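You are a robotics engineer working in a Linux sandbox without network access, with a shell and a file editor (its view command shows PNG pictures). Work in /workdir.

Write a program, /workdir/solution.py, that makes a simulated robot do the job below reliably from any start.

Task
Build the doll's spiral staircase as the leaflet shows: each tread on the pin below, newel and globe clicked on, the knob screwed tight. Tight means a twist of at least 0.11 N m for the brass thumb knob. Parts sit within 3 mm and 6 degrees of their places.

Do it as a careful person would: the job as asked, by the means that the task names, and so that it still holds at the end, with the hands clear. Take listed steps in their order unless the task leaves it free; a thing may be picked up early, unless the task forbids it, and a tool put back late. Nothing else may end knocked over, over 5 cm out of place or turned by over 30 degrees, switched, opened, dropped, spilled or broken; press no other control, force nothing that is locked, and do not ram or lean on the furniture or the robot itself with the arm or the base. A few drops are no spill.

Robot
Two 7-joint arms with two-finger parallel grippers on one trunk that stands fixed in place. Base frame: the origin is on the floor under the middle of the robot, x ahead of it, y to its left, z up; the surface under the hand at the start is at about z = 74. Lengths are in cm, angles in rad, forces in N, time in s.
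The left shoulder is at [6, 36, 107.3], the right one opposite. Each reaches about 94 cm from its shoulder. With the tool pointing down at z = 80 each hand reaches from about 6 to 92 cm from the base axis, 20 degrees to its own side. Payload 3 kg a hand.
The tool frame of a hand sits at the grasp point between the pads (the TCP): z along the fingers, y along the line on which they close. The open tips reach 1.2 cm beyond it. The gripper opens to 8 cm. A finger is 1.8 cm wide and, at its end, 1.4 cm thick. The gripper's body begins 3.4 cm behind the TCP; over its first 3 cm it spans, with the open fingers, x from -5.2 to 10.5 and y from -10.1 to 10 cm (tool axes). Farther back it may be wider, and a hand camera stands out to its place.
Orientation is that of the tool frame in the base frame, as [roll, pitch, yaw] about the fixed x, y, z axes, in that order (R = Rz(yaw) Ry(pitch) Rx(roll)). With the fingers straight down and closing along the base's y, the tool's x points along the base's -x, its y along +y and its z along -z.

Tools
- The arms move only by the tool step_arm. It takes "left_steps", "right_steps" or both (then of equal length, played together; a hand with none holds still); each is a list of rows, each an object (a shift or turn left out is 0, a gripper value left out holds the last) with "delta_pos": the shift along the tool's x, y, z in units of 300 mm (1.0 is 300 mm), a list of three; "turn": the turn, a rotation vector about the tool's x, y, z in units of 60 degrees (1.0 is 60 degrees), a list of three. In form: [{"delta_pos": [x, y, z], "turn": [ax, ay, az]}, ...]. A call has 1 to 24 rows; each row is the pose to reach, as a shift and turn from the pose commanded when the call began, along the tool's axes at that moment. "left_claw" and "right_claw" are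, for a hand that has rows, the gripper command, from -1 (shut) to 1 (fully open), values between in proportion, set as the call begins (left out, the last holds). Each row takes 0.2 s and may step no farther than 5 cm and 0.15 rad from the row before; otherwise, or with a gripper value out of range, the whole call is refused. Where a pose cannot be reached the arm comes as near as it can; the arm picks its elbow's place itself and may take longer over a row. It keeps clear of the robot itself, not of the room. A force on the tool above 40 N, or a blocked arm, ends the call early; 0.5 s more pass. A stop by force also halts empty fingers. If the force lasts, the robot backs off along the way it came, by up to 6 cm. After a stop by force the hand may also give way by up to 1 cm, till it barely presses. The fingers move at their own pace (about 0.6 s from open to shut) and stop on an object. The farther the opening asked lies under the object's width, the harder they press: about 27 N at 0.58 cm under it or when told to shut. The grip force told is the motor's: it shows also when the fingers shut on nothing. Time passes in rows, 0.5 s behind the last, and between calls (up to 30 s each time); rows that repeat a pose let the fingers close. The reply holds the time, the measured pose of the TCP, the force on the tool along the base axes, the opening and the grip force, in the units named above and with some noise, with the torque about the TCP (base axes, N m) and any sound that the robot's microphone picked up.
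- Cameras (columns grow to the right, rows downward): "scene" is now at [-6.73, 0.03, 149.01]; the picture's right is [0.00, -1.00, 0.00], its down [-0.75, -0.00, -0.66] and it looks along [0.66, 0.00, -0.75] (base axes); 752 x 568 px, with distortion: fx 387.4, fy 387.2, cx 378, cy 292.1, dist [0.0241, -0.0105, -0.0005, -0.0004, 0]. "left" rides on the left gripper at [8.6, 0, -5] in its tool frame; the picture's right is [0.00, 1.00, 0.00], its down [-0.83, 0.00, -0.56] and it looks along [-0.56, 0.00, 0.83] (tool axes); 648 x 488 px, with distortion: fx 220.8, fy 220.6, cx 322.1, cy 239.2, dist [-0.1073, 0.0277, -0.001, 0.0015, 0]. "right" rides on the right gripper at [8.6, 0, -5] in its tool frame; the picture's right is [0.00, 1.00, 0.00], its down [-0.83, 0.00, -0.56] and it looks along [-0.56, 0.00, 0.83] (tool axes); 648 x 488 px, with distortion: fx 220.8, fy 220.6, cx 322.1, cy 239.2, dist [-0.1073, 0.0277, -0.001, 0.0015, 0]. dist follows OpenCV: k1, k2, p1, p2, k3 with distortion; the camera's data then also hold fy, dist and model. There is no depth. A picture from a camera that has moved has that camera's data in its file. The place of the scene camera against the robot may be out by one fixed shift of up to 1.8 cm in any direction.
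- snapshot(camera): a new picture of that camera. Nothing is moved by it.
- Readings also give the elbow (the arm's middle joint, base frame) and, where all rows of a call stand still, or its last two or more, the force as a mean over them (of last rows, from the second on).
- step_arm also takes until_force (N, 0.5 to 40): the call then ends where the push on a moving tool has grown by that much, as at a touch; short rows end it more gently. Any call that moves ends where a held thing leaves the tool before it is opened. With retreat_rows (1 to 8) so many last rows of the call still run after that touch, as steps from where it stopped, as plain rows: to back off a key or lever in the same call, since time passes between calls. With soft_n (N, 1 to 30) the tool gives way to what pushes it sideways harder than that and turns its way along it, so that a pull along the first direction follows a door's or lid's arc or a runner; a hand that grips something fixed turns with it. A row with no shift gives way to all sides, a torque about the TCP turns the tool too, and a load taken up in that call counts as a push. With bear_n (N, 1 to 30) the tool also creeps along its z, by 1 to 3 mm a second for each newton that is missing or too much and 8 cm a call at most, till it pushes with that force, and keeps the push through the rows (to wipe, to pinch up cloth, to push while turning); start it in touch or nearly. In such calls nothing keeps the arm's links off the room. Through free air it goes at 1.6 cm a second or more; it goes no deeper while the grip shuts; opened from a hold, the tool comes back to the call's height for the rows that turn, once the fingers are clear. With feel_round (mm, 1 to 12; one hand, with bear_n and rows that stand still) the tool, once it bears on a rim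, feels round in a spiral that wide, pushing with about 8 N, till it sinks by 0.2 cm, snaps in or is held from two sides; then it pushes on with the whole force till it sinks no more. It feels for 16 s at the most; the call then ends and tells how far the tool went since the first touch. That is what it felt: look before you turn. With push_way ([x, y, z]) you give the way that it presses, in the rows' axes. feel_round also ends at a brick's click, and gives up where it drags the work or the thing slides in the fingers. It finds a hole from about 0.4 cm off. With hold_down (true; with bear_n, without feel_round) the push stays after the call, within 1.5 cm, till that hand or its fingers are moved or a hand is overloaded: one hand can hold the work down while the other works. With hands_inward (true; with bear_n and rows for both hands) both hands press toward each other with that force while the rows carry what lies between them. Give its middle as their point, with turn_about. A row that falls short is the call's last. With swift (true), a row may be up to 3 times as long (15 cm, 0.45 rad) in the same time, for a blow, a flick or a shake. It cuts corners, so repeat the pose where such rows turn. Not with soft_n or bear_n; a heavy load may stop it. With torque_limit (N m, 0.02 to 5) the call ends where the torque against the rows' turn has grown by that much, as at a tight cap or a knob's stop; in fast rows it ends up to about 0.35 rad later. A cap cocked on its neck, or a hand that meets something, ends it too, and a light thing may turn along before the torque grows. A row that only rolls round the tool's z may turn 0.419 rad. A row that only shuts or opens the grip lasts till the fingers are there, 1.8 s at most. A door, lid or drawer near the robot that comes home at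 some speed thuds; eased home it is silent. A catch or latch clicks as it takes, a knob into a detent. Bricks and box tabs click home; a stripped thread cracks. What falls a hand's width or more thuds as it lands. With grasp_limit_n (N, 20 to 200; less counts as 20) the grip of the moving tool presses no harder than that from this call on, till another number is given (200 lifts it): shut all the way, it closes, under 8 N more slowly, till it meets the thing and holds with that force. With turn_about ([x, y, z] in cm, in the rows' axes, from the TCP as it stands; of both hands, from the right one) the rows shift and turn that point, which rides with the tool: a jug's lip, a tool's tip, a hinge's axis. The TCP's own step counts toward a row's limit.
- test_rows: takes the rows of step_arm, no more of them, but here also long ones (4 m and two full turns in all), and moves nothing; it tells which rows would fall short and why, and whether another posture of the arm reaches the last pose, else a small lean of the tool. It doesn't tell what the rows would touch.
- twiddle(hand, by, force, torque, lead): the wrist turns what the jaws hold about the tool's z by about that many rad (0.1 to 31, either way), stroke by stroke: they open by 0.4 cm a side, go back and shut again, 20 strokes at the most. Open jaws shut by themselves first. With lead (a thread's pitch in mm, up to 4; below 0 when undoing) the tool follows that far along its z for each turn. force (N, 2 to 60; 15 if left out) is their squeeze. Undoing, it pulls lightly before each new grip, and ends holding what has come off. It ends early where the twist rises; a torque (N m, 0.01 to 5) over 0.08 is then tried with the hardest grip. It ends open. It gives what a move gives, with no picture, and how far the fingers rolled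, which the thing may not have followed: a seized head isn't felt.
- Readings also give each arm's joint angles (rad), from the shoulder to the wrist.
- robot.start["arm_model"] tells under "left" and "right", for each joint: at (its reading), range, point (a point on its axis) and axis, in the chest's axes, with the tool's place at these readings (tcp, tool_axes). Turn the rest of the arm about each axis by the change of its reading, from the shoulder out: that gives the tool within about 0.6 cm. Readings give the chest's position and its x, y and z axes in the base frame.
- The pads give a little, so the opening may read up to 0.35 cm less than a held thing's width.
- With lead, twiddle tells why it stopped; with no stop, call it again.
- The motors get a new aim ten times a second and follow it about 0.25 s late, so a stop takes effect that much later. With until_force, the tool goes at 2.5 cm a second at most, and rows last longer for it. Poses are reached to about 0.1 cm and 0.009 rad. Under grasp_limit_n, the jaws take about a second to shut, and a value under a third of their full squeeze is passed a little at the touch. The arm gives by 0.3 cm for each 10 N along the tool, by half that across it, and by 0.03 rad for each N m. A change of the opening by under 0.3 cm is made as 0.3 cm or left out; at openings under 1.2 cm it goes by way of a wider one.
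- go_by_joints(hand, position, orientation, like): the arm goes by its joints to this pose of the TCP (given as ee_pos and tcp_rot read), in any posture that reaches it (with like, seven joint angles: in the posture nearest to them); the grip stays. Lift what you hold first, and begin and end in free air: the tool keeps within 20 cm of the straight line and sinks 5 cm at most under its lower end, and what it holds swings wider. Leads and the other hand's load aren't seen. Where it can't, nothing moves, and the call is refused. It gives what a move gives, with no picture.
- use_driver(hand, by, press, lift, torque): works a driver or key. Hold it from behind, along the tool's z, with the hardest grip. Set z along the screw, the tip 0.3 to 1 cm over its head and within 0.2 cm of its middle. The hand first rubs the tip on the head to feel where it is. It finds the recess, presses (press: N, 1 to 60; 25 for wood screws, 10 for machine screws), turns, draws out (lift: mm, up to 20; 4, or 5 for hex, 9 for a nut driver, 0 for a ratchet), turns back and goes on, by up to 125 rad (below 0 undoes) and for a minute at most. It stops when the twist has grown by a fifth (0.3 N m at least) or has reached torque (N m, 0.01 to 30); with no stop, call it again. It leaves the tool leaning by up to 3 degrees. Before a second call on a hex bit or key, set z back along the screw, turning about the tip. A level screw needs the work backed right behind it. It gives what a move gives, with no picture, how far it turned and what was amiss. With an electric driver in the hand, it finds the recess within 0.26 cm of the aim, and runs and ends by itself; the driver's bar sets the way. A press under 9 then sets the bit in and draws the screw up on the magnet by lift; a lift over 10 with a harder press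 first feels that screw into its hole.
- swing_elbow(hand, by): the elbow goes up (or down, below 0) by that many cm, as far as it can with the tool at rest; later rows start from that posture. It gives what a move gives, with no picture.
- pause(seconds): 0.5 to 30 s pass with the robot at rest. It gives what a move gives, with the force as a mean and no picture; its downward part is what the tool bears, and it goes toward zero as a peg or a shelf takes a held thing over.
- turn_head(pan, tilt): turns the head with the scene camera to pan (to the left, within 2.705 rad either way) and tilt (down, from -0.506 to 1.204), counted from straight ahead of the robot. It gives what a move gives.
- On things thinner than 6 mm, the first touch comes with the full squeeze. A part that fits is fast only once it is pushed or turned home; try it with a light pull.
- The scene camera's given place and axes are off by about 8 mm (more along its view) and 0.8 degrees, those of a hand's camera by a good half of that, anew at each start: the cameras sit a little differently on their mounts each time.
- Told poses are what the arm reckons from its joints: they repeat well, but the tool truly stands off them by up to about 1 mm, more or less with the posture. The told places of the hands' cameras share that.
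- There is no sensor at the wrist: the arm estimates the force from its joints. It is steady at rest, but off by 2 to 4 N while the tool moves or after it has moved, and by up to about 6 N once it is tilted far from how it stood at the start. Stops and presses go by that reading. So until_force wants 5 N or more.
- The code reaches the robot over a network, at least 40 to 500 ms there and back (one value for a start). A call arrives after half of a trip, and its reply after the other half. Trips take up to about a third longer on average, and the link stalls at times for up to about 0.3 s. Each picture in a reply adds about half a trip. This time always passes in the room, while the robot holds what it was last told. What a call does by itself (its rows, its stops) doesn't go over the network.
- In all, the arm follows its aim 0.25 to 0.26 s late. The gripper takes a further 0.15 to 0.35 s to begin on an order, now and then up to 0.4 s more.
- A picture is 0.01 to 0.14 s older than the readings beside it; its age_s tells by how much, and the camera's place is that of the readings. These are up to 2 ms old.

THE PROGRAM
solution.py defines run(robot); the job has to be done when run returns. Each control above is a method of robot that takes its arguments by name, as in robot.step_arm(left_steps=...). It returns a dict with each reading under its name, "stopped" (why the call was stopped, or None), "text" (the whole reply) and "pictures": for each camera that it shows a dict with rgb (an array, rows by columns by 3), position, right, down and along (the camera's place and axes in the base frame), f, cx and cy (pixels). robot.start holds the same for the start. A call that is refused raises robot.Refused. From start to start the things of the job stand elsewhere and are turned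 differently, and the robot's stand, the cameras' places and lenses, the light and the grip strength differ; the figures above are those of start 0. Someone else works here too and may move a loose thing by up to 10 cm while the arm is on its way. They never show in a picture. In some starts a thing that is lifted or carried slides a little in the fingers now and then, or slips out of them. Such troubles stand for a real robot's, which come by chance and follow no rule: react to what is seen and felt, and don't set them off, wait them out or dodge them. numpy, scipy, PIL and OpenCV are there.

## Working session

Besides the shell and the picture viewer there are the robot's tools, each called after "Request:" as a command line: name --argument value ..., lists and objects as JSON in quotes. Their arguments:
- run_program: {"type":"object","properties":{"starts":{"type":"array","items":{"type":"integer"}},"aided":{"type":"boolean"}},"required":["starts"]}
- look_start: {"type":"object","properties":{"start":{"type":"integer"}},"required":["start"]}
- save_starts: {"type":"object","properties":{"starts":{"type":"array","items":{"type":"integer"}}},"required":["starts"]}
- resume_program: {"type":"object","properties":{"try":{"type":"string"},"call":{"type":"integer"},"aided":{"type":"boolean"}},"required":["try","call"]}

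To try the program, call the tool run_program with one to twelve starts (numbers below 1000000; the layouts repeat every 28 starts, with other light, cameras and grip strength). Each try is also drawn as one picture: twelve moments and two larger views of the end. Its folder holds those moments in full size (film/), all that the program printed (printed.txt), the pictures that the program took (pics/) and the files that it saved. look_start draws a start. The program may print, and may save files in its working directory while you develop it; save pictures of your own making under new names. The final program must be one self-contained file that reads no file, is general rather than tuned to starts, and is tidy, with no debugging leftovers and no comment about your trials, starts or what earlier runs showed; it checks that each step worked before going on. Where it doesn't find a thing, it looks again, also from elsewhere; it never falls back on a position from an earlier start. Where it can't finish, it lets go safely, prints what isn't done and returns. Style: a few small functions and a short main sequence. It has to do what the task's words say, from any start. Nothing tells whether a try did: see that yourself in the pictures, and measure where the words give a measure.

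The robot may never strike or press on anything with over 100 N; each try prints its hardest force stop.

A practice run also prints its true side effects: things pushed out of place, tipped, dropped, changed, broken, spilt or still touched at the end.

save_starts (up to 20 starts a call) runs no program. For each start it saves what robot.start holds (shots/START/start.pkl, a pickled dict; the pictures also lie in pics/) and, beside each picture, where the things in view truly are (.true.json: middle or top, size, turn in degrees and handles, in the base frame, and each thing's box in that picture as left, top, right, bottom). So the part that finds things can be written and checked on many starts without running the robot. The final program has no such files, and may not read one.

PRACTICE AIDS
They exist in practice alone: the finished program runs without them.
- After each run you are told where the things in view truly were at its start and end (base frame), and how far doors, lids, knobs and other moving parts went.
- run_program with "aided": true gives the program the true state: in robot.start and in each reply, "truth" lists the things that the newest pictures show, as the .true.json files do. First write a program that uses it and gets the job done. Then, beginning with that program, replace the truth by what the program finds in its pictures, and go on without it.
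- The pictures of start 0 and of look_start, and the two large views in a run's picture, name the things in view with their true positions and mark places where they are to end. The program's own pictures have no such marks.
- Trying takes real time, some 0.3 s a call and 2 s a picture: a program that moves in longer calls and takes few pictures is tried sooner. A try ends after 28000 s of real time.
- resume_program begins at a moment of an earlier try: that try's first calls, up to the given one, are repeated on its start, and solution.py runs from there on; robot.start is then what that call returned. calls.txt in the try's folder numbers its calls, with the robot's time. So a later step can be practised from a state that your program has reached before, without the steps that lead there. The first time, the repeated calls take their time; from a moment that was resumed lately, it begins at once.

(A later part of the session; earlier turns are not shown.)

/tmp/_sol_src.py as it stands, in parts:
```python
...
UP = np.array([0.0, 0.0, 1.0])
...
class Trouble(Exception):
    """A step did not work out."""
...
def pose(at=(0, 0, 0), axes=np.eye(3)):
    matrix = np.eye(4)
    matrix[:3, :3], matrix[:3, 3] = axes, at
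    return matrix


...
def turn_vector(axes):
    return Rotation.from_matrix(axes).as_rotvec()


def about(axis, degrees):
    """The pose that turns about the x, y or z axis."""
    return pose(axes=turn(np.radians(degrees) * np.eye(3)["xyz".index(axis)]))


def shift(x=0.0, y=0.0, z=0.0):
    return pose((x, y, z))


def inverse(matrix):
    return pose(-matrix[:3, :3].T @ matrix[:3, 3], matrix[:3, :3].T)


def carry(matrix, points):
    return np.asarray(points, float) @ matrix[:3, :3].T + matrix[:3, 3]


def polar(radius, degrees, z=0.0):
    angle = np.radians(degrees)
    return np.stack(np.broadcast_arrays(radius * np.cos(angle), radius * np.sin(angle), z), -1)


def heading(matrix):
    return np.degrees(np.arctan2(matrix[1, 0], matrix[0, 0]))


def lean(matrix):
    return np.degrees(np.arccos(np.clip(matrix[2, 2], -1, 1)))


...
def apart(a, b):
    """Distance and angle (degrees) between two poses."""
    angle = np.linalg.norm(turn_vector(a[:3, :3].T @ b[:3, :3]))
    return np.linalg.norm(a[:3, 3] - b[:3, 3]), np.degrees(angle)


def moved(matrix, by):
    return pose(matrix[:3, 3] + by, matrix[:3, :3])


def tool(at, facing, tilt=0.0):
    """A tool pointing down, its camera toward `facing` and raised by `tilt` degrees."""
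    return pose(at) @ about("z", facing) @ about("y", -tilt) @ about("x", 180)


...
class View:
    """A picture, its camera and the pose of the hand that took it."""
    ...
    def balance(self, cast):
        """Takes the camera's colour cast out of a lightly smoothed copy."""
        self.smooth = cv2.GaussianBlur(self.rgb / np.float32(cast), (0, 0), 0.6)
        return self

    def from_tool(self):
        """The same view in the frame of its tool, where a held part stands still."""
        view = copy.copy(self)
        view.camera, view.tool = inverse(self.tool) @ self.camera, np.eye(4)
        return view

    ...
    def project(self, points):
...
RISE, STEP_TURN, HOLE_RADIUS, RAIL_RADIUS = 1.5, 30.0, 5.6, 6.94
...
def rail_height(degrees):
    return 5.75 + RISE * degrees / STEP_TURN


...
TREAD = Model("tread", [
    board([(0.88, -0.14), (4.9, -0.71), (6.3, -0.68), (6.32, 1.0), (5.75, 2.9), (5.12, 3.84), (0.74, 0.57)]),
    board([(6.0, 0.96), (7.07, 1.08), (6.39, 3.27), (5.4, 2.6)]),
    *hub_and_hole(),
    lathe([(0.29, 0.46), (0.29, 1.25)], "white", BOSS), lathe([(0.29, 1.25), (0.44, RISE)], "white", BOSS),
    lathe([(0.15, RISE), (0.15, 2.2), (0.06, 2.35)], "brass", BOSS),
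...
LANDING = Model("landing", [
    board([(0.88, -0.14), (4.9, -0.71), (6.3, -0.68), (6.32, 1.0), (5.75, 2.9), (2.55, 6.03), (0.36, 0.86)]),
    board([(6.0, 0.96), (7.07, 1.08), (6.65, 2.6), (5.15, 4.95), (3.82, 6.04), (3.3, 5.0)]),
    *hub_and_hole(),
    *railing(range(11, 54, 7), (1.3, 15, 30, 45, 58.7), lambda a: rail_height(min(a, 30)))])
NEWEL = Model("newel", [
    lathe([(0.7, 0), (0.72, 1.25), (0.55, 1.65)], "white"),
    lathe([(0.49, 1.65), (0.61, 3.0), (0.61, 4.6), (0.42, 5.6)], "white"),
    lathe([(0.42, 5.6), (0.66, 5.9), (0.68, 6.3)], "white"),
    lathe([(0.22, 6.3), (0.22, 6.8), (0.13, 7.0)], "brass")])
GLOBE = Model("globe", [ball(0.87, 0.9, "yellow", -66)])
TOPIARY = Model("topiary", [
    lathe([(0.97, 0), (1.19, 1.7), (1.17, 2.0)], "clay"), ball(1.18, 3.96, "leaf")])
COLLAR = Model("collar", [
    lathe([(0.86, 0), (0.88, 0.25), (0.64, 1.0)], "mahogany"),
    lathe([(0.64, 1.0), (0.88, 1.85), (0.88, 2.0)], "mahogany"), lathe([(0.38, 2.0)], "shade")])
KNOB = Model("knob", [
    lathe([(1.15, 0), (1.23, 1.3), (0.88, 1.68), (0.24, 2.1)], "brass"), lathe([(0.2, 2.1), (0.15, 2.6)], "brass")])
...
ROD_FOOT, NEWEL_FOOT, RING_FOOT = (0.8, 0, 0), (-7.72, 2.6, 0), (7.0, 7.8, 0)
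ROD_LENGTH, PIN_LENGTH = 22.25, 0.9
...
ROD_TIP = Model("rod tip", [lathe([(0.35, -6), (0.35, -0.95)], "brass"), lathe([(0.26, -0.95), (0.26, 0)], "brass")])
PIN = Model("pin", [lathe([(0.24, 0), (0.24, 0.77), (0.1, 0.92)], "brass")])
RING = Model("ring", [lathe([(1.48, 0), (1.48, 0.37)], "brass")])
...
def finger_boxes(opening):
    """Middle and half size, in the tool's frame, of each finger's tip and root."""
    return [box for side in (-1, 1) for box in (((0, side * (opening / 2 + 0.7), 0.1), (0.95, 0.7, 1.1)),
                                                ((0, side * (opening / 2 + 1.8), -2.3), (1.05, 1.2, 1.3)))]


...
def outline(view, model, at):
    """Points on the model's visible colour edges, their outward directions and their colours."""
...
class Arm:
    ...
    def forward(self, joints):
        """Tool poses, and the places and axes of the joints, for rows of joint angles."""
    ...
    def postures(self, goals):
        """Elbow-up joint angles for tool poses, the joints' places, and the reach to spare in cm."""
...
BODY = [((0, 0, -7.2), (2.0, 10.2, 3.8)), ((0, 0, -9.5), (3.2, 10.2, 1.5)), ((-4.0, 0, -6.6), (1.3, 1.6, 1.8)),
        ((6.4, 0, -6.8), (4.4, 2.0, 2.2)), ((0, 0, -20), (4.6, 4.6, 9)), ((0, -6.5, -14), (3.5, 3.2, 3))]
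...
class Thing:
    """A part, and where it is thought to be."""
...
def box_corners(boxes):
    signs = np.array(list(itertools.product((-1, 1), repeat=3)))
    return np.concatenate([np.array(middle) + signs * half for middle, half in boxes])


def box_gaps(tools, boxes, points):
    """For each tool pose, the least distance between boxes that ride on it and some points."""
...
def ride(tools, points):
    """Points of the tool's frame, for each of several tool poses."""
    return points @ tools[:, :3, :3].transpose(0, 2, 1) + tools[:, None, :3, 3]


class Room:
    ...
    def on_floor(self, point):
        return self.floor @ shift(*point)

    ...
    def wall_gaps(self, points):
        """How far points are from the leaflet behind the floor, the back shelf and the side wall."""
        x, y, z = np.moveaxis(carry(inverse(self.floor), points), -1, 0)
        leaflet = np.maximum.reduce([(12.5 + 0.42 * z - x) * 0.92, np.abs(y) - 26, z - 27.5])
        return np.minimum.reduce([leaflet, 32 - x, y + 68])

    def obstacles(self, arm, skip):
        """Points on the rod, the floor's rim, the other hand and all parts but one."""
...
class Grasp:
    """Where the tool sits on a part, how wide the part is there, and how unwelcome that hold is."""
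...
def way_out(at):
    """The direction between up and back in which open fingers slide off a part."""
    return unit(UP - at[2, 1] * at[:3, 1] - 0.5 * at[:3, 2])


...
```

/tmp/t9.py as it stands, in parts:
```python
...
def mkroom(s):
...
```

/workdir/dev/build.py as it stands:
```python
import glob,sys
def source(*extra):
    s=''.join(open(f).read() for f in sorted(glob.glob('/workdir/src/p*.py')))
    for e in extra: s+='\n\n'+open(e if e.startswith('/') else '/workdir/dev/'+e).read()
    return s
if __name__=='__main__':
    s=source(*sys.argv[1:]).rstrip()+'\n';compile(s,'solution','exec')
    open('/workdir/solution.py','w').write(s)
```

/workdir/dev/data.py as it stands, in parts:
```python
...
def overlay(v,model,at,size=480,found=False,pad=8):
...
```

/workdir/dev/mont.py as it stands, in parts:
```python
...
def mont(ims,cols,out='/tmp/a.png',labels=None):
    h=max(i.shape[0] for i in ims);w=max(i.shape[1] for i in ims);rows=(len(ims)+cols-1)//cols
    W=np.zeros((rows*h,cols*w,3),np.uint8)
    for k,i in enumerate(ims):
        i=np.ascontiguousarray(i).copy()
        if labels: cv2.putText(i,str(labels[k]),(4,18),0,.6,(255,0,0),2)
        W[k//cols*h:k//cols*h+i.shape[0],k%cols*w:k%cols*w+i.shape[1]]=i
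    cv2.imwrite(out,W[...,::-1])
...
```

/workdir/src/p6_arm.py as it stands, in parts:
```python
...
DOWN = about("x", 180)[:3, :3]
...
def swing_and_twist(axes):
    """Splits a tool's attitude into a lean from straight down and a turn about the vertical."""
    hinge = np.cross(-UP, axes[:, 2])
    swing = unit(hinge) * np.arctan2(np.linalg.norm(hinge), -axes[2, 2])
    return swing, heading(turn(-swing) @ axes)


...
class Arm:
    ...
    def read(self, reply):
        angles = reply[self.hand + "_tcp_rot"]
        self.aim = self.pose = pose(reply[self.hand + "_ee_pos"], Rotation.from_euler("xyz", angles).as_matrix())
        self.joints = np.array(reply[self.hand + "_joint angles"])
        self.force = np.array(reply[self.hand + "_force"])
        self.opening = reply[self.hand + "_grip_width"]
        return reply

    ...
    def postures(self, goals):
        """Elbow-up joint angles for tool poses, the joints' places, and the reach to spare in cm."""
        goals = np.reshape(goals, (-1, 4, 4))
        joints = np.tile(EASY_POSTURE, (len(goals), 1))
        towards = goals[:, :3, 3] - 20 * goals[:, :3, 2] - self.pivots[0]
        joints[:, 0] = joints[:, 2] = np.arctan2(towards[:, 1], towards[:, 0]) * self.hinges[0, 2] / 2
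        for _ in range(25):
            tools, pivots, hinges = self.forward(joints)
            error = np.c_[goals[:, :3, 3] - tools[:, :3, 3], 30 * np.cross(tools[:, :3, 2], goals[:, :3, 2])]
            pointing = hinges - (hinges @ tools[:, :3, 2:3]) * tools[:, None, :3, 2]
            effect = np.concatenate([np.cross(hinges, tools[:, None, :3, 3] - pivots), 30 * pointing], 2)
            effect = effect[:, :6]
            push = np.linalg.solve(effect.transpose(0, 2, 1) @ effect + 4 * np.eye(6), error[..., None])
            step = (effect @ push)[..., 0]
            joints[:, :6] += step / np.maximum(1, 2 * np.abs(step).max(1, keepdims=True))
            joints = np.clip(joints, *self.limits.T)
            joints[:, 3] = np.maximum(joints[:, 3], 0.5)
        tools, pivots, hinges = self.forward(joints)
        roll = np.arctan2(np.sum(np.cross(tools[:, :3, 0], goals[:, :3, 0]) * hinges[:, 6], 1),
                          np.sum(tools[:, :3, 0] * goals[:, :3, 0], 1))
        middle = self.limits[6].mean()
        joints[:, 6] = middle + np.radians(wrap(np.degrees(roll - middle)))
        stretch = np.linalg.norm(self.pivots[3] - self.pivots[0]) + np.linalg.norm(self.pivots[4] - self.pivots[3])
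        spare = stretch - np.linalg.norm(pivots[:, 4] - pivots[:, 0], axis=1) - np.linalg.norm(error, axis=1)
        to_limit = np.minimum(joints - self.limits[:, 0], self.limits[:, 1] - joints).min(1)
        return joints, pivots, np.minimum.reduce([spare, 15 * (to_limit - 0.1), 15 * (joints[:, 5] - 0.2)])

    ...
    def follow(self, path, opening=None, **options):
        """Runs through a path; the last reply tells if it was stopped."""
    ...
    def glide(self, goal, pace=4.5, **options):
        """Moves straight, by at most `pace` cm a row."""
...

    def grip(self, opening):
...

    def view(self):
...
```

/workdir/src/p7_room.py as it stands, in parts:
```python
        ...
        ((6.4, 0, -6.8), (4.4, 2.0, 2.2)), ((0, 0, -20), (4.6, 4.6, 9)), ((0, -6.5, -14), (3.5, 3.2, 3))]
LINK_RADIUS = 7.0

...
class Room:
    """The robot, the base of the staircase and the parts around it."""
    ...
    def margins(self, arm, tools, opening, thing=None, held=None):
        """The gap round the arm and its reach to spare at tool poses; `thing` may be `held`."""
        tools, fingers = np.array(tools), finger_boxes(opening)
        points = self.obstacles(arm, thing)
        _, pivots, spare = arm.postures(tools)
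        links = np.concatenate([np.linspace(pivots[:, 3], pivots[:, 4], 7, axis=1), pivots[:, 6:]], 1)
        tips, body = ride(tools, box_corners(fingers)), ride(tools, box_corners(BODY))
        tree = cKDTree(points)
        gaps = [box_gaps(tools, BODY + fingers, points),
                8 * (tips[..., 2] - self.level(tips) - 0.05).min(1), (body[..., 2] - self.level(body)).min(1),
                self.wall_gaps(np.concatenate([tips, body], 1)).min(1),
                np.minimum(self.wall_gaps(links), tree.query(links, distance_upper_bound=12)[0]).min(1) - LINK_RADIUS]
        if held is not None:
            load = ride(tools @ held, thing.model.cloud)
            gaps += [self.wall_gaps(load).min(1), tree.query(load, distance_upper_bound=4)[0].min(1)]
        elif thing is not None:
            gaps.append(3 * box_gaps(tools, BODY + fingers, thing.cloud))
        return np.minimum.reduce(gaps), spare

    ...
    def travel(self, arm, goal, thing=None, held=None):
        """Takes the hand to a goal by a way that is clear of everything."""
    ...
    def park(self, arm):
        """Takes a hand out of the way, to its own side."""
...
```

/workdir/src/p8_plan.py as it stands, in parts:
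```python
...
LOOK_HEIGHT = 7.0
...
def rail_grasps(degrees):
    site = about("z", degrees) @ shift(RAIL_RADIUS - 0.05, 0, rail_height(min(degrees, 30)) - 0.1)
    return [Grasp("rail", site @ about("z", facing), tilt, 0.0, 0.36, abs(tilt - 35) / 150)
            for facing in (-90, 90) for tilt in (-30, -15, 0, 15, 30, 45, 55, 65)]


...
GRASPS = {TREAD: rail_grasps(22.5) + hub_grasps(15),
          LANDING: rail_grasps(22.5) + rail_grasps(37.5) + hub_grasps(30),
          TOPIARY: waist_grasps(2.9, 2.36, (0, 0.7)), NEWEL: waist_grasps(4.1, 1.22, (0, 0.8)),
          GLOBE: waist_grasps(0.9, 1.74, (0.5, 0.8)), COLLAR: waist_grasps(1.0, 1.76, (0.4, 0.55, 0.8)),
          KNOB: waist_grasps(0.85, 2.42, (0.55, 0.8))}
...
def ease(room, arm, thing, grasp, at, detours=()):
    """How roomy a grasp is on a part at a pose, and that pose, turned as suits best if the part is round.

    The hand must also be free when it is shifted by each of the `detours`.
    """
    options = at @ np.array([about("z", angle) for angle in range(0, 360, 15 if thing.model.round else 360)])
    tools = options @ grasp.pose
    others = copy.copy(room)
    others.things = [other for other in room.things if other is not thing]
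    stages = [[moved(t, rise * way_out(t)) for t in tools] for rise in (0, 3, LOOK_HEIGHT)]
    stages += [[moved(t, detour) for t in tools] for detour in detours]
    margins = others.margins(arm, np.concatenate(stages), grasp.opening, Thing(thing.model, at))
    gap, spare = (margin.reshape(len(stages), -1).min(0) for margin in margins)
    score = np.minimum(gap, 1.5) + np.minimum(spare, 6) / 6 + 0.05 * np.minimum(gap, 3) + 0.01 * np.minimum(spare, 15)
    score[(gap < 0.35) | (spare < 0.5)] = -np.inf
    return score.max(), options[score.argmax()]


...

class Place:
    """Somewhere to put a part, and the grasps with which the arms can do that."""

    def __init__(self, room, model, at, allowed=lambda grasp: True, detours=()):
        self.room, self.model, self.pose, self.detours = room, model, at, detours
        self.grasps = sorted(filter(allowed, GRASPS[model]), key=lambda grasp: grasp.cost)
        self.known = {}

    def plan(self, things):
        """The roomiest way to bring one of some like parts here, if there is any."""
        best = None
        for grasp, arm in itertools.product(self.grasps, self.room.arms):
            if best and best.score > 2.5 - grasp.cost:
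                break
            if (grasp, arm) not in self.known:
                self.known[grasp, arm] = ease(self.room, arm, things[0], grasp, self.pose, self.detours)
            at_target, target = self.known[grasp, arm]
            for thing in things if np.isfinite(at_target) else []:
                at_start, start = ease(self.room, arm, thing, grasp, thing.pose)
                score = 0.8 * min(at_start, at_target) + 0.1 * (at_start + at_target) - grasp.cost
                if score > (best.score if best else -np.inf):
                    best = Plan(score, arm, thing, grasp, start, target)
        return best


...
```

View /workdir/start0/pics/000_scene.png

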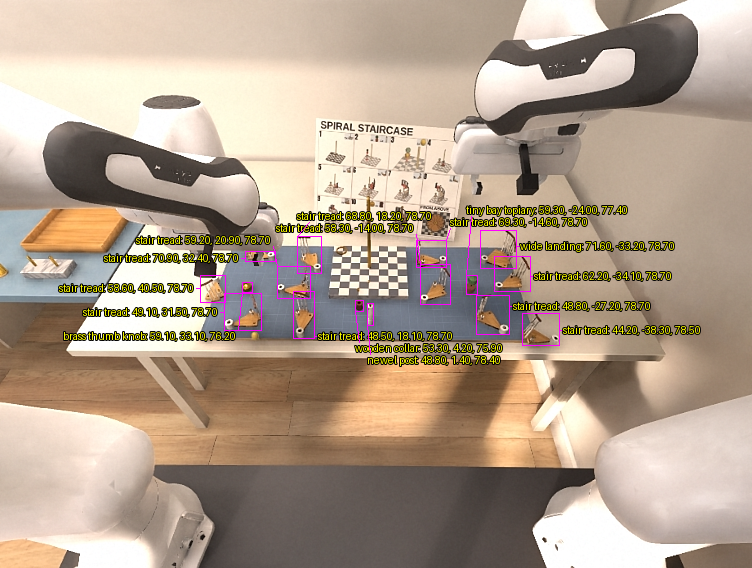

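```bash
cd /workdir && cp /tmp/t9.py dev/t9.py && cat > /tmp/d1.py <<'E'
import sys;sys.path.insert(0,'/workdir/dev')
from t9 import *
room=mkroom(0)
for a in room.arms: print(a.hand,a.limits.T,a.pivots,a.hinges,a.rest,sep='\n')
def parts(room,arm,tools,opening,thing):
    tools, fingers = np.array(tools), finger_boxes(opening)
    points = room.obstacles(arm, thing)
    j, pivots, spare = arm.postures(tools)
    links = np.concatenate([np.linspace(pivots[:, 3], pivots[:, 4], 7, axis=1), pivots[:, 6:]], 1)
    tips, body = ride(tools, box_corners(fingers)), ride(tools, box_corners(BODY))
    tree = cKDTree(points)
    T=arm.forward(j)[0]
    err=np.array([apart(a,b)[0]+apart(a,b)[1]/2 for a,b in zip(T,tools)])
    stretch = np.linalg.norm(arm.pivots[3] - arm.pivots[0]) + np.linalg.norm(arm.pivots[4] - arm.pivots[3])
    tl=np.minimum(j - arm.limits[:, 0], arm.limits[:, 1] - j)
    return dict(box=box_gaps(tools, BODY + fingers, points).min(),wall=room.wall_gaps(np.concatenate([tips, body], 1)).min(),linkwall=room.wall_gaps(links).min()-7,linkpts=tree.query(links, distance_upper_bound=12)[0].min()-7,
      reach=(stretch - np.linalg.norm(pivots[:, 4] - pivots[:, 0], axis=1)).min(),err=err.max(),lim=tl.min(),lj=tl.min(0).argmin(),j5=j[:,5].min())
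fx,fy=map(float,sys.argv[1:3])
room.floor=shift(fx,fy,76.4);room.things=[Thing(TOPIARY,room.on_floor(RING_FOOT),True),Thing(NEWEL,room.on_floor(NEWEL_FOOT),True),Thing(GLOBE,room.on_floor(NEWEL_FOOT)@shift(z=6.3),True)]
for a in room.arms:a.pose=tool((38,room.floor[1,3]+44*a.side,106),180)
rod=room.on_floor(ROD_FOOT)
for k in range(9):
    seat=rod@shift(z=1.5*k)@about('z',180+30*k);rise=ROD_LENGTH-1.5*k;F=(seat@about('z',22))[:3,:3]
    det=[z*UP for z in np.linspace(0,rise+1,int(rise/4)+2)]+[F@(2.2,y,rise-1.5) for y in (-3,3)]
    if str(k) in sys.argv[3:]:
      for arm in room.arms:
        for facing in (-90,90):
          for tilt in (-55,-45,45,55):
            g=Grasp('rail',about("z",22.5) @ shift(RAIL_RADIUS - 0.05, 0, rail_height(22.5) - 0.1)@about('z',facing),tilt,0,.36,0)
            t=seat@g.pose
            P=parts(room,arm,[moved(t,d) for d in det]+[moved(t,r*way_out(t)) for r in (3,7)],g.opening,None)
            if P['err']<3: print(k,arm.hand,facing,tilt,' '.join(f'{n}={v:.2f}' for n,v in P.items()))
    room.things.append(Thing(TREAD,seat,True))
E
python /tmp/d1.py 75.4 -3 2 3 4 5 7
```

```text
left
[[-2.862 -1.728 -2.862  0.105 -2.862 -0.576 -3.648]
 [ 2.862  1.728  2.862  3.037  2.862  3.124  2.077]]
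[[  6.01  35.99 107.28]
 [  6.01  35.99 107.28]
 [ -4.49  37.33 137.05]
 [  3.06  35.47 139.8 ]
 [ 36.26  28.46 120.02]
 [ 36.26  28.46 120.02]
 [ 44.9   26.74 109.33]]
[[ 0.     0.    -1.   ]
 [ 0.127  0.992  0.   ]
 [ 0.332 -0.042 -0.942]
 [ 0.227  0.973  0.036]
 [-0.725  0.144  0.674]
 [ 0.194  0.981 -0.001]
 [-0.     0.001  1.   ]]
[ 0.127 -0.342  0.108  2.65   0.05   0.831  0.196]
right
[[-2.862 -1.728 -2.862  0.105 -2.862 -0.576 -3.648]
 [ 2.862  1.728  2.862  3.037  2.862  3.124  2.077]]
[[  6.01 -36.01 107.28]
 [  6.01 -36.01 107.28]
 [ -0.03 -37.13 138.28]
 [  7.76 -34.95 139.87]
 [ 44.56 -24.92 130.5 ]
 [ 44.56 -24.92 130.5 ]
 [ 53.06 -22.63 119.8 ]]
[[ 0.     0.     1.   ]
 [-0.183  0.983  0.   ]
 [-0.191 -0.036  0.981]
 [-0.267  0.964 -0.017]
 [ 0.869  0.233 -0.437]
 [-0.258  0.966  0.001]
 [ 0.     0.001 -1.   ]]
[ 0.184 -0.196  0.088  2.218  0.02   1.118  0.261]
2 left -90 -55 box=1.31 wall=13.72 linkwall=18.06 linkpts=1.39 reach=5.02 err=0.01 lim=0.20 lj=6.00 j5=0.17
2 left -90 -45 box=0.67 wall=13.62 linkwall=17.55 linkpts=2.03 reach=4.12 err=0.01 lim=0.69 lj=6.00 j5=0.26
2 left 90 45 box=0.67 wall=13.62 linkwall=17.55 linkpts=2.03 reach=4.12 err=0.01 lim=0.76 lj=1.00 j5=0.26
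2 left 90 55 box=1.31 wall=13.72 linkwall=18.06 linkpts=1.39 reach=5.02 err=0.01 lim=0.71 lj=1.00 j5=0.17
2 right -90 -55 box=1.31 wall=13.72 linkwall=18.06 linkpts=1.39 reach=12.09 err=0.00 lim=-0.24 lj=6.00 j5=0.17
2 right -90 -45 box=0.67 wall=13.62 linkwall=17.55 linkpts=2.03 reach=13.20 err=0.00 lim=0.25 lj=6.00 j5=0.14
2 right 90 45 box=0.67 wall=13.62 linkwall=17.55 linkpts=2.03 reach=13.20 err=0.00 lim=0.71 lj=5.00 j5=0.14
2 right 90 55 box=1.31 wall=13.72 linkwall=18.06 linkpts=1.39 reach=12.09 err=0.00 lim=0.74 lj=5.00 j5=0.17
3 right -90 -55 box=1.30 wall=10.58 linkwall=14.87 linkpts=1.39 reach=13.26 err=0.00 lim=0.14 lj=5.00 j5=-0.44
3 right -90 -45 box=0.65 wall=10.48 linkwall=14.44 linkpts=2.03 reach=11.90 err=0.00 lim=0.38 lj=5.00 j5=-0.19
3 right 90 45 box=0.65 wall=10.48 linkwall=14.44 linkpts=2.03 reach=11.90 err=0.00 lim=0.37 lj=6.00 j5=-0.19
3 right 90 55 box=1.30 wall=10.58 linkwall=14.87 linkpts=1.39 reach=13.26 err=0.00 lim=0.14 lj=5.00 j5=-0.44
4 right -90 -55 box=1.37 wall=5.53 linkwall=10.48 linkpts=1.39 reach=6.84 err=0.00 lim=0.70 lj=5.00 j5=0.13
4 right -90 -45 box=0.73 wall=5.26 linkwall=10.36 linkpts=2.03 reach=5.88 err=0.00 lim=0.81 lj=5.00 j5=0.23
4 right 90 45 box=0.73 wall=5.26 linkwall=10.36 linkpts=2.03 reach=5.88 err=0.00 lim=-0.05 lj=6.00 j5=0.23
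4 right 90 55 box=1.37 wall=5.53 linkwall=10.48 linkpts=1.39 reach=6.84 err=0.00 lim=0.25 lj=6.00 j5=0.13
5 right -90 -55 box=1.30 wall=1.28 linkwall=6.20 linkpts=1.39 reach=0.42 err=0.00 lim=0.58 lj=3.00 j5=0.85
5 right 90 55 box=1.30 wall=1.28 linkwall=6.20 linkpts=1.39 reach=0.42 err=0.00 lim=0.38 lj=6.00 j5=0.85
7 left -90 45 box=0.65 wall=10.07 linkwall=14.47 linkpts=2.86 reach=7.18 err=0.01 lim=-0.12 lj=6.00 j5=0.03
7 left -90 55 box=1.31 wall=10.45 linkwall=14.77 linkpts=3.47 reach=8.38 err=0.01 lim=-0.26 lj=6.00 j5=-0.20
7 left 90 -55 box=1.31 wall=10.45 linkwall=14.77 linkpts=3.47 reach=8.38 err=0.00 lim=0.38 lj=5.00 j5=-0.20
7 left 90 -45 box=0.65 wall=10.07 linkwall=14.47 linkpts=2.86 reach=7.18 err=0.00 lim=0.61 lj=5.00 j5=0.03
```

```bash
cd /workdir && ls runs | tail -20; ls runs/012_start0 runs/012_start0/pics | head -60; head -60 runs/012_start0/calls.txt | cut -c1-200 | tail -22; df -h /workdir | tail -1; du -sh runs; ls; ls /tmp/*.png | head -30
```

```text
003_start5
004_start0
005_start0
006_start0
007_start10
007_start3
007_start5
007_start7
008_start10
008_start14
008_start17
008_start21
008_start3
008_start5
009_start0
010_start0
011_start0
012_start0
runs/012_start0:
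calls.txt
film
film.png
note001.pkl
note002.pkl
note003.pkl
note004.pkl
note005.pkl
note006.pkl
note007.pkl
note008.pkl
note009.pkl
note010.pkl
note011.pkl
note012.pkl
note013.pkl
note014.pkl
note015.pkl
note016.pkl
note017.pkl
note018.pkl
note019.pkl
note020.pkl
note021.pkl
note022.pkl
note023.pkl
note024.pkl
note025.pkl
note026.pkl
note027.pkl
note028.pkl
pics
printed.txt
solution.py

runs/012_start0/pics:
060_right.json
060_right.png
063_right.json
063_right.png
079_right.json
079_right.png
081_right.json
081_right.png
098_right.json
098_right.png
100_right.json
100_right.png
119_right.json
119_right.png
122_right.json
122_right.png
126_right.json
126_right.png
128_right.json
128_right.png
133_right.json
133_right.png
135_right.json
39 63.0 s snapshot
40 68.0 s step_arm
41 74.0 s step_arm
42 75.5 s step_arm
43 81.0 s step_arm
44 85.4 s step_arm
45 85.5 s snapshot
46 87.1 s step_arm
47 87.2 s snapshot
48 88.7 s step_arm
49 90.0 s step_arm
50 92.0 s step_arm
51 93.0 s step_arm
52 94.0 s step_arm
53 94.9 s step_arm
54 96.1 s step_arm
55 98.1 s step_arm
56 103.5 s step_arm
57 108.9 s step_arm
58 113.1 s step_arm
59 113.2 s snapshot
60 114.8 s step_arm
/dev/vda        252G  2.0G   80G   3% /
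407M	runs
dev
pics
runs
shots
solution.py
src
start0
states
/tmp/a.png
/tmp/b.png
```

```bash
cd /workdir && python - <<'E'
import re
s=open('src/p6_arm.py').read()
s=s.replace("return joints, pivots, np.minimum.reduce([spare, 15 * (to_limit - 0.1), 15 * (joints[:, 5] - 0.2)])","""wrist = pivots[:, 4:5] + hinges[:, 5:6] * [[-5], [5]]
        links = np.concatenate([np.linspace(pivots[:, 3], pivots[:, 4], 7, axis=1), wrist], 1)
        return joints, links, np.minimum(spare, 15 * (to_limit - 0.1))""")
s=s.replace("the joints' places, and the reach","points along the forearm, and the reach")
s=s.rstrip()+'\n\n\n'
open('src/p6_arm.py','w').write(s)
s=open('src/p7_room.py').read()
s=s.replace("""        _, pivots, spare = arm.postures(tools)
        links = np.concatenate([np.linspace(pivots[:, 3], pivots[:, 4], 7, axis=1), pivots[:, 6:]], 1)
""","""        _, links, spare = arm.postures(tools)
""").replace("LINK_RADIUS = 7.0","LINK_RADIUS = 6.5")
open('src/p7_room.py','w').write(s)
s=open('src/p8_plan.py').read()
s=s.replace("for tilt in (-30, -15, 0, 15, 30, 45, 55, 65)]","for tilt in (-55, -45, -30, -15, 0, 15, 30, 45, 55, 65)]")
s=s.replace("""    stages += [[moved(t, detour) for t in tools] for detour in detours]
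""","""    stages += [options @ shift(*detour) @ grasp.pose for detour in detours]
""").replace("The hand must also be free when it is shifted by each of the `detours`.","The hand must also be free when the part is shifted by each of the `detours`.")
a=s.index('class Place:');b=s.index('    def plan(self, things):')
s=s[:a]+'''class Place:
    """Where a part is to go, the pin, ring or rod that guides it there, and the grasps that suit."""

    def __init__(self, room, model, at, guide=None, allowed=lambda grasp: True):
        self.room, self.model, self.pose, self.guide = room, model, at, guide
        self.grasps = sorted(filter(allowed, GRASPS[model]), key=lambda grasp: grasp.cost)
        self.rise, self.looks, self.known = 0.0, [], {}
        if guide:
            self.rise = carry(guide.pose, guide.model.points)[:, 2].max() - at[2, 3]
            self.looks = [(0, side, self.rise + 0.5) if model.round else
                          polar(2.2, 22, self.rise - 1.5) + polar(side, 112) for side in (-3, 3)]
        self.detours = self.looks + [z * UP for z in np.arange(self.rise + 1, 1, -4)]

'''+s[b:]
s+='''

'''
open('src/p8_plan.py','w').write(s)
E
cat > src/p9_hands.py <<'E'
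# ---------------------------------------------------------------- handling a part

FIXED, WIDE, GOOD_FIT = 1e-4, (8, 6, 4, 3, 2, 2), 0.28


def places(room):
    """The leaflet's steps, in its order."""
    ring, pin, rod = (room.on_floor(foot) for foot in (RING_FOOT, NEWEL_FOOT, ROD_FOOT))
    tip = Thing(ROD_TIP, rod @ shift(z=ROD_LENGTH))
    yield Place(room, TOPIARY, ring, Thing(RING, ring), lambda grasp: abs(grasp.tilt) <= 45)
    yield Place(room, NEWEL, pin, Thing(PIN, pin), lambda grasp: abs(grasp.tilt) <= 30)
    yield Place(room, GLOBE, pin @ shift(z=6.3), Thing(NEWEL, pin), lambda grasp: abs(grasp.tilt) <= 30)
    for step, model in enumerate([TREAD] * 11 + [LANDING]):
        seat = rod @ shift(z=RISE * step) @ about("z", 180 + STEP_TURN * step)
        yield Place(room, model, seat, tip, lambda grasp: grasp.kind == "rail")
    yield Place(room, COLLAR, rod @ shift(z=12 * RISE), tip)
    yield Place(room, KNOB, rod @ shift(z=12 * RISE + 2), tip, lambda grasp: grasp.tilt == 0)


def refit(views, thing):
    """Updates the pose of a part at rest; it must still be about where it was."""
    level = thing.model.round and lean(thing.pose) < 1
    at, quality = fit(views, thing.model, thing.pose, ((0.4, 0.4, 0.1), FIXED if level else (0.04, 0.04, 0.15)))
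    if quality < GOOD_FIT:
        raise Trouble(f"the {thing.model.name} is no longer where it was")
    change, thing.pose = at @ inverse(thing.pose), at
    return change


def take(room, plan):
    """Picks a part up and gives its pose in the tool's frame."""
    arm, thing, start, views = plan.arm, plan.thing, plan.start, []
    room.park(room.arms[arm.side > 0])
    arm.grip(plan.grasp.opening)
    for height in (LOOK_HEIGHT, 3.0):
        goal = start @ plan.grasp.pose
        room.travel(arm, moved(goal, height * way_out(goal)))
        views.append(arm.view())
        start = refit(views, thing) @ start
    if arm.glide(start @ plan.grasp.pose, 0.6, until_force=9)["stopped"]:
        raise Trouble(f"the fingers met something on the way to the {thing.model.name}")
    held = inverse(arm.pose) @ start
    arm.grip(0)
    arm.glide(moved(arm.pose, 3 * UP), 1.0)
    return held


def measure_hold(views, thing, held):
    """The pose of the held part in the tool's frame, as the pictures show it."""
    held, quality = fit([view.from_tool() for view in views], thing.model, held, (0.5, 0.15), WIDE)
    if quality < GOOD_FIT:
        raise Trouble(f"the {thing.model.name} is not in the fingers as it was")
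    return held
E
cat > dev/devhooks.py <<'E'
import pickle,time,os,inspect
np.set_printoptions(precision=3,suppress=True,linewidth=200)
NOTE=[0];SPY=[None];SAVED=set()
_bal=View.balance
def _balance(self,cast): self.cast=cast;return _bal(self,cast)
View.balance=_balance
_vinit=View.__init__
def _init(self,*a,**k):
    _vinit(self,*a,**k);self.key=SPY[0].calls if SPY[0] else 0
View.__init__=_init
def _dump(v): return dict(key=v.key,hand=v.hand,tool=v.tool,opening=v.opening,focus=v.focus,centre=v.centre,dist=v.dist,camera=v.camera,told=v.told,cast=v.cast)
def rpy(at):
    h=heading(at);return np.r_[np.degrees(swing_and_twist(at[:3,:3]@DOWN)[0])[:2],h].round(1)
def note(tag,views,model,at,quality,guess=None,**more):
    NOTE[0]+=1
    pickle.dump(dict(tag=tag,views=[_dump(v) for v in views],model=model.name,at=at,quality=quality,guess=guess,**more),open(f'note{NOTE[0]:03d}.pkl','wb'))
    d='' if guess is None else f'd {at[:3,3]-guess[:3,3]} {np.degrees(turn_vector(at[:3,:3]@guess[:3,:3].T)).round(1)}'
    print(f'[{NOTE[0]}] c{SPY[0].calls} {tag} {model.name} at {at[:3,3].round(2)} {rpy(at)} {d} q {quality:.2f}',more or '')
_fit=fit
def fit(views,model,guess,*a,**k):
    at,q=_fit(views,model,guess,*a,**k)
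    if len(views)<=4 and inspect.stack(0)[1].function not in QUIET: note(inspect.stack(0)[1].function,views,model,at,q,guess)
    return at,q
QUIET={'setup','confirm','best_fit'}
_tinit=Trouble.__init__
def _trouble(self,*a): _tinit(self,*a);print('   TROUBLE c%d'%SPY[0].calls,*a)
Trouble.__init__=_trouble
class Spy:
    def __init__(s,robot): s._r=robot;s.start=robot.start;s.Refused=robot.Refused;s.calls=0;s.time=robot.start.get('time_s');s.truth={};s.last=None;SPY[0]=s
    def __getattr__(s,name):
        f=getattr(s._r,name)
        def g(**k):
            s.calls+=1;r=f(**k);s.time=r.get('time_s',s.time);s.last=r
            for t in r.get('truth') or []: s.truth[(t['name'],tuple(t['centre']))]=t
            if r.get('stopped'): print('   STOP',s.calls,name,r['stopped'][:90])
            snd=[l for l in r['text'].split('\n') if 'sound' in l.lower() or 'heard' in l.lower()]
            if snd: print('   SOUND',s.calls,snd)
            return r
        return g
MODELS={m.name:m for m in (TREAD,LANDING,NEWEL,GLOBE,TOPIARY,COLLAR,KNOB)}
def save_state(room,**more):
    r=room.robot
    st=dict(floor=room.floor,arms=[(a.mount,a.cast) for a in room.arms],things=[(t.model.name,t.pose,t.placed) for t in room.things],calls=r.calls,model=r.start['arm_model'],more=more,note=NOTE[0])
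    os.makedirs('/workdir/states',exist_ok=True)
    pickle.dump(st,open('/workdir/states/%.2f.pkl'%r.time,'wb'));print('STATE call',r.calls,'time',r.time)
def load_state(robot):
    t=robot.start['time_s'];f='/workdir/states/%.2f.pkl'%t
    if t==0 or not os.path.exists(f): return None,None
    st=pickle.load(open(f,'rb'));robot.start=dict(robot.start,arm_model=st['model']);robot.calls=st['calls'];NOTE[0]=st['note']
    room=Room(robot);room.floor=st['floor']
    for a,(m,c) in zip(room.arms,st['arms']): a.mount,a.cast=m,c
    room.things=[Thing(MODELS[n],p,pl) for n,p,pl in st['things']]
    return room,st['more']
E
cat > dev/notes.py <<'E'
import sys;sys.path.insert(0,'/workdir/dev')
from data import *
ALL={m.name:m for m in globals().copy().values() if isinstance(m,Model)}
def rundir(run): return glob.glob(f'/workdir/runs/{run}*')[0]
def mkview(d,run):
    v=View.__new__(View);v.__dict__.update(d)
    v.rgb=np.float32(d['rgb'] if 'rgb' in d else cv2.imread(f"{rundir(run)}/pics/{d['key']:03d}_{d['hand']}.png")[...,::-1]);return v.balance(d['cast'])
def load(run,n):
    N=pickle.load(open(rundir(run)+f'/note{n:03d}.pkl','rb'));N['views']=[mkview(d,run) for d in N['views']];return N
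if __name__=='__main__':
    ims=[];L=[];full='-f' in sys.argv;a=[x for x in sys.argv[1:] if x[0]!='-'];size=320 if '-s' in sys.argv else 400
    for n in a[1:]:
        for n in (range(int(n.split(':')[0]),int(n.split(':')[1])+1) if ':' in n else [int(n)]):
            N=load(a[0],n)
            for v in N['views'][-1:] if '-l' in sys.argv else N['views']:
                if full:
                    im=np.uint8(v.rgb).copy();P=outline(v,ALL[N['model']],N['at'])[0]
                    for q in v.project(carry(N['at'],P))[::3]: im[np.clip(int(q[1]+.5),0,487),np.clip(int(q[0]+.5),0,647)]=(0,255,0)
                    ims.append(im[::-1,::-1][70:])
                else: ims.append(overlay(v,ALL[N['model']],N['at'],size,pad=20 if '-w' in sys.argv else 8))
                L.append(f"{n} {N['tag']} {N['quality']:.2f}")
    mont(ims,min(len(ims),3 if full else (6 if size==320 else 5)),labels=L)
E
cat > dev/x3.py <<'E'
def run(robot):
    robot=Spy(robot);room,more=load_state(robot)
    for place in list(places(room))[:3]:
        plan=place.plan([t for t in room.things if t.model is place.model and not t.placed])
        arm,thing=plan.arm,plan.thing;print('PLAN',place.model.name,arm.hand,plan.grasp.tilt,plan.score,heading(plan.start),heading(plan.target))
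        held=take(room,plan);print('grip',arm.opening)
        views=[];target=plan.target
        for look in place.looks:
            room.travel(arm,target@shift(*look)@inverse(held),thing,held);views.append(arm.view())
        held=measure_hold(views,thing,held)
        g,q=fit(views,place.guide.model,place.guide.pose,((.3,.3,.05),FIXED))
        target=moved(target,(g-place.guide.pose)[:3,3]*[1,1,0])
        def at(z): return moved(target,z*UP)@inverse(held)
        def off(): return (arm.pose@held)[:3,3]-target[:3,3]
        arm.glide(at(place.rise+.5),1);print('hover',off(),arm.force)
        r=arm.glide(at(-.3),.2,until_force=6);print('touch',off(),arm.force)
        held=measure_hold([arm.view()],thing,held);print('seen',off())
        if place.model is not TOPIARY:
            for n in (15,28):
                r=arm.follow([arm.pose]*8,bear_n=n,push_way=(-arm.pose[2,:3]).tolist());print('bear',n,off(),arm.force);print(r['text'])
                held=measure_hold([arm.view()],thing,held);print('seen',off())
        arm.grip(plan.grasp.opening);g=arm.pose;arm.glide(moved(g,3*way_out(g)),1)
        thing.pose,thing.placed=place.pose,True
        fit([arm.view()],thing.model,place.pose,(.3,.1))
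        save_state(room)
E
python dev/build.py devhooks.py x3.py
```

```text
(no output)
```

Request:
resume_program --try "009_start0" --call 41

```text
start 0: the program crashed; ended at 74 s after 0 calls; force stops 0; side effects: none; picture: runs/013_start0/film.png
truly, at the start (base frame, cm): stair tread middle [48.5, 18.1, 78.7], turned -17.0 degrees; stair tread middle [62.2, -34.1, 78.7], turned -79.0 degrees; stair tread middle [49.1, 31.5, 78.7], turned -83.0 degrees; stair tread middle [48.8, -27.2, 78.7], turned 23.0 degrees; stair tread middle [59.2, 20.9, 78.7], turned -105.0 degrees; stair tread middle [58.3, -14.0, 78.7], turned -63.0 degrees; stair tread middle [58.6, 40.5, 78.7], turned 178.0 degrees; stair tread middle [44.2, -38.3, 78.5], turned 64.0 degrees; stair tread middle [68.8, 18.2, 78.7], turned 16.0 degrees; stair tread middle [69.3, -14.6, 78.7], turned 71.0 degrees; stair tread middle [70.9, 32.4, 78.7], turned 60.0 degrees; wide landing middle [71.6, -33.2, 78.7], turned -109.0 degrees; wooden collar middle [53.3, 4.2, 75.9], turned -150.0 degrees; tiny bay topiary middle [59.3, -24.0, 77.4], turned -22.0 degrees; brass thumb knob middle [59.1, 33.1, 76.2], turned 56.0 degrees; newel post middle [48.8, 1.4, 78.4], turned -90.0 degrees
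truly, at the end (base frame, cm): stair tread middle [48.5, 18.1, 78.7], turned -17.0 degrees; stair tread middle [62.2, -34.1, 78.7], turned -79.0 degrees; stair tread middle [49.1, 31.5, 78.7], turned -83.0 degrees; stair tread middle [48.8, -27.2, 78.7], turned 23.0 degrees; stair tread middle [59.2, 20.9, 78.7], turned -105.0 degrees; stair tread middle [58.3, -14.0, 78.7], turned -63.0 degrees; stair tread middle [58.6, 40.5, 78.7], turned 178.0 degrees; stair tread middle [44.2, -38.3, 78.5], turned 64.0 degrees; stair tread middle [68.8, 18.2, 78.7], turned 16.0 degrees; stair tread middle [69.3, -14.6, 78.7], turned 71.0 degrees; stair tread middle [70.9, 32.4, 78.7], turned 60.0 degrees; wide landing middle [71.6, -33.2, 78.7], turned -109.0 degrees; wooden collar middle [53.3, 4.2, 75.9], turned -150.0 degrees; tiny bay topiary middle [59.3, -24.0, 77.4], turned -22.0 degrees; brass thumb knob middle [59.1, 33.1, 76.2], turned 56.0 degrees; newel post middle [48.8, 1.4, 78.4], turned -90.0 degrees
Traceback (most recent call last):
  File "solution.py", line 999, in run
    arm,thing=plan.arm,plan.thing;print('PLAN',place.model.name,arm.hand,plan.grasp.tilt,plan.score,heading(plan.start),heading(plan.target))
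              ^^^^^^^^
AttributeError: 'NoneType' object has no attribute 'arm'
```

```bash
cd /workdir && cat > /tmp/d2.py <<'E'
import sys;sys.path.insert(0,'/workdir/dev')
from t9 import *
ims=[]
for s in (0,3):
    st=pickle.load(open(f'/workdir/shots/{s}/start.pkl','rb'));room=mkroom(s)
    v=View(st['pictures']['scene']);im=cv2.resize(np.uint8(v.rgb),None,fx=1.3,fy=1.3)
    for a in room.arms:
        T,P,H=a.forward(a.joints[None]);P,H=P[0],H[0]
        for p in P[3:]: cv2.circle(im,tuple(np.int32(v.project(p)*1.3)),5,(255,0,0),-1)
        for k in range(-15,16,5): cv2.circle(im,tuple(np.int32(v.project(P[4]+k*H[5])*1.3)),3,(0,0,255) if k<0 else (0,200,0),-1)
        for k in range(0,31,5): cv2.circle(im,tuple(np.int32(v.project(carry(T[0],(0,0,-k)))*1.3)),3,(255,0,255),-1)
    ims.append(im[:420])
mont(ims,1)
E
python /tmp/d2.py
```

```text
(no output)
```

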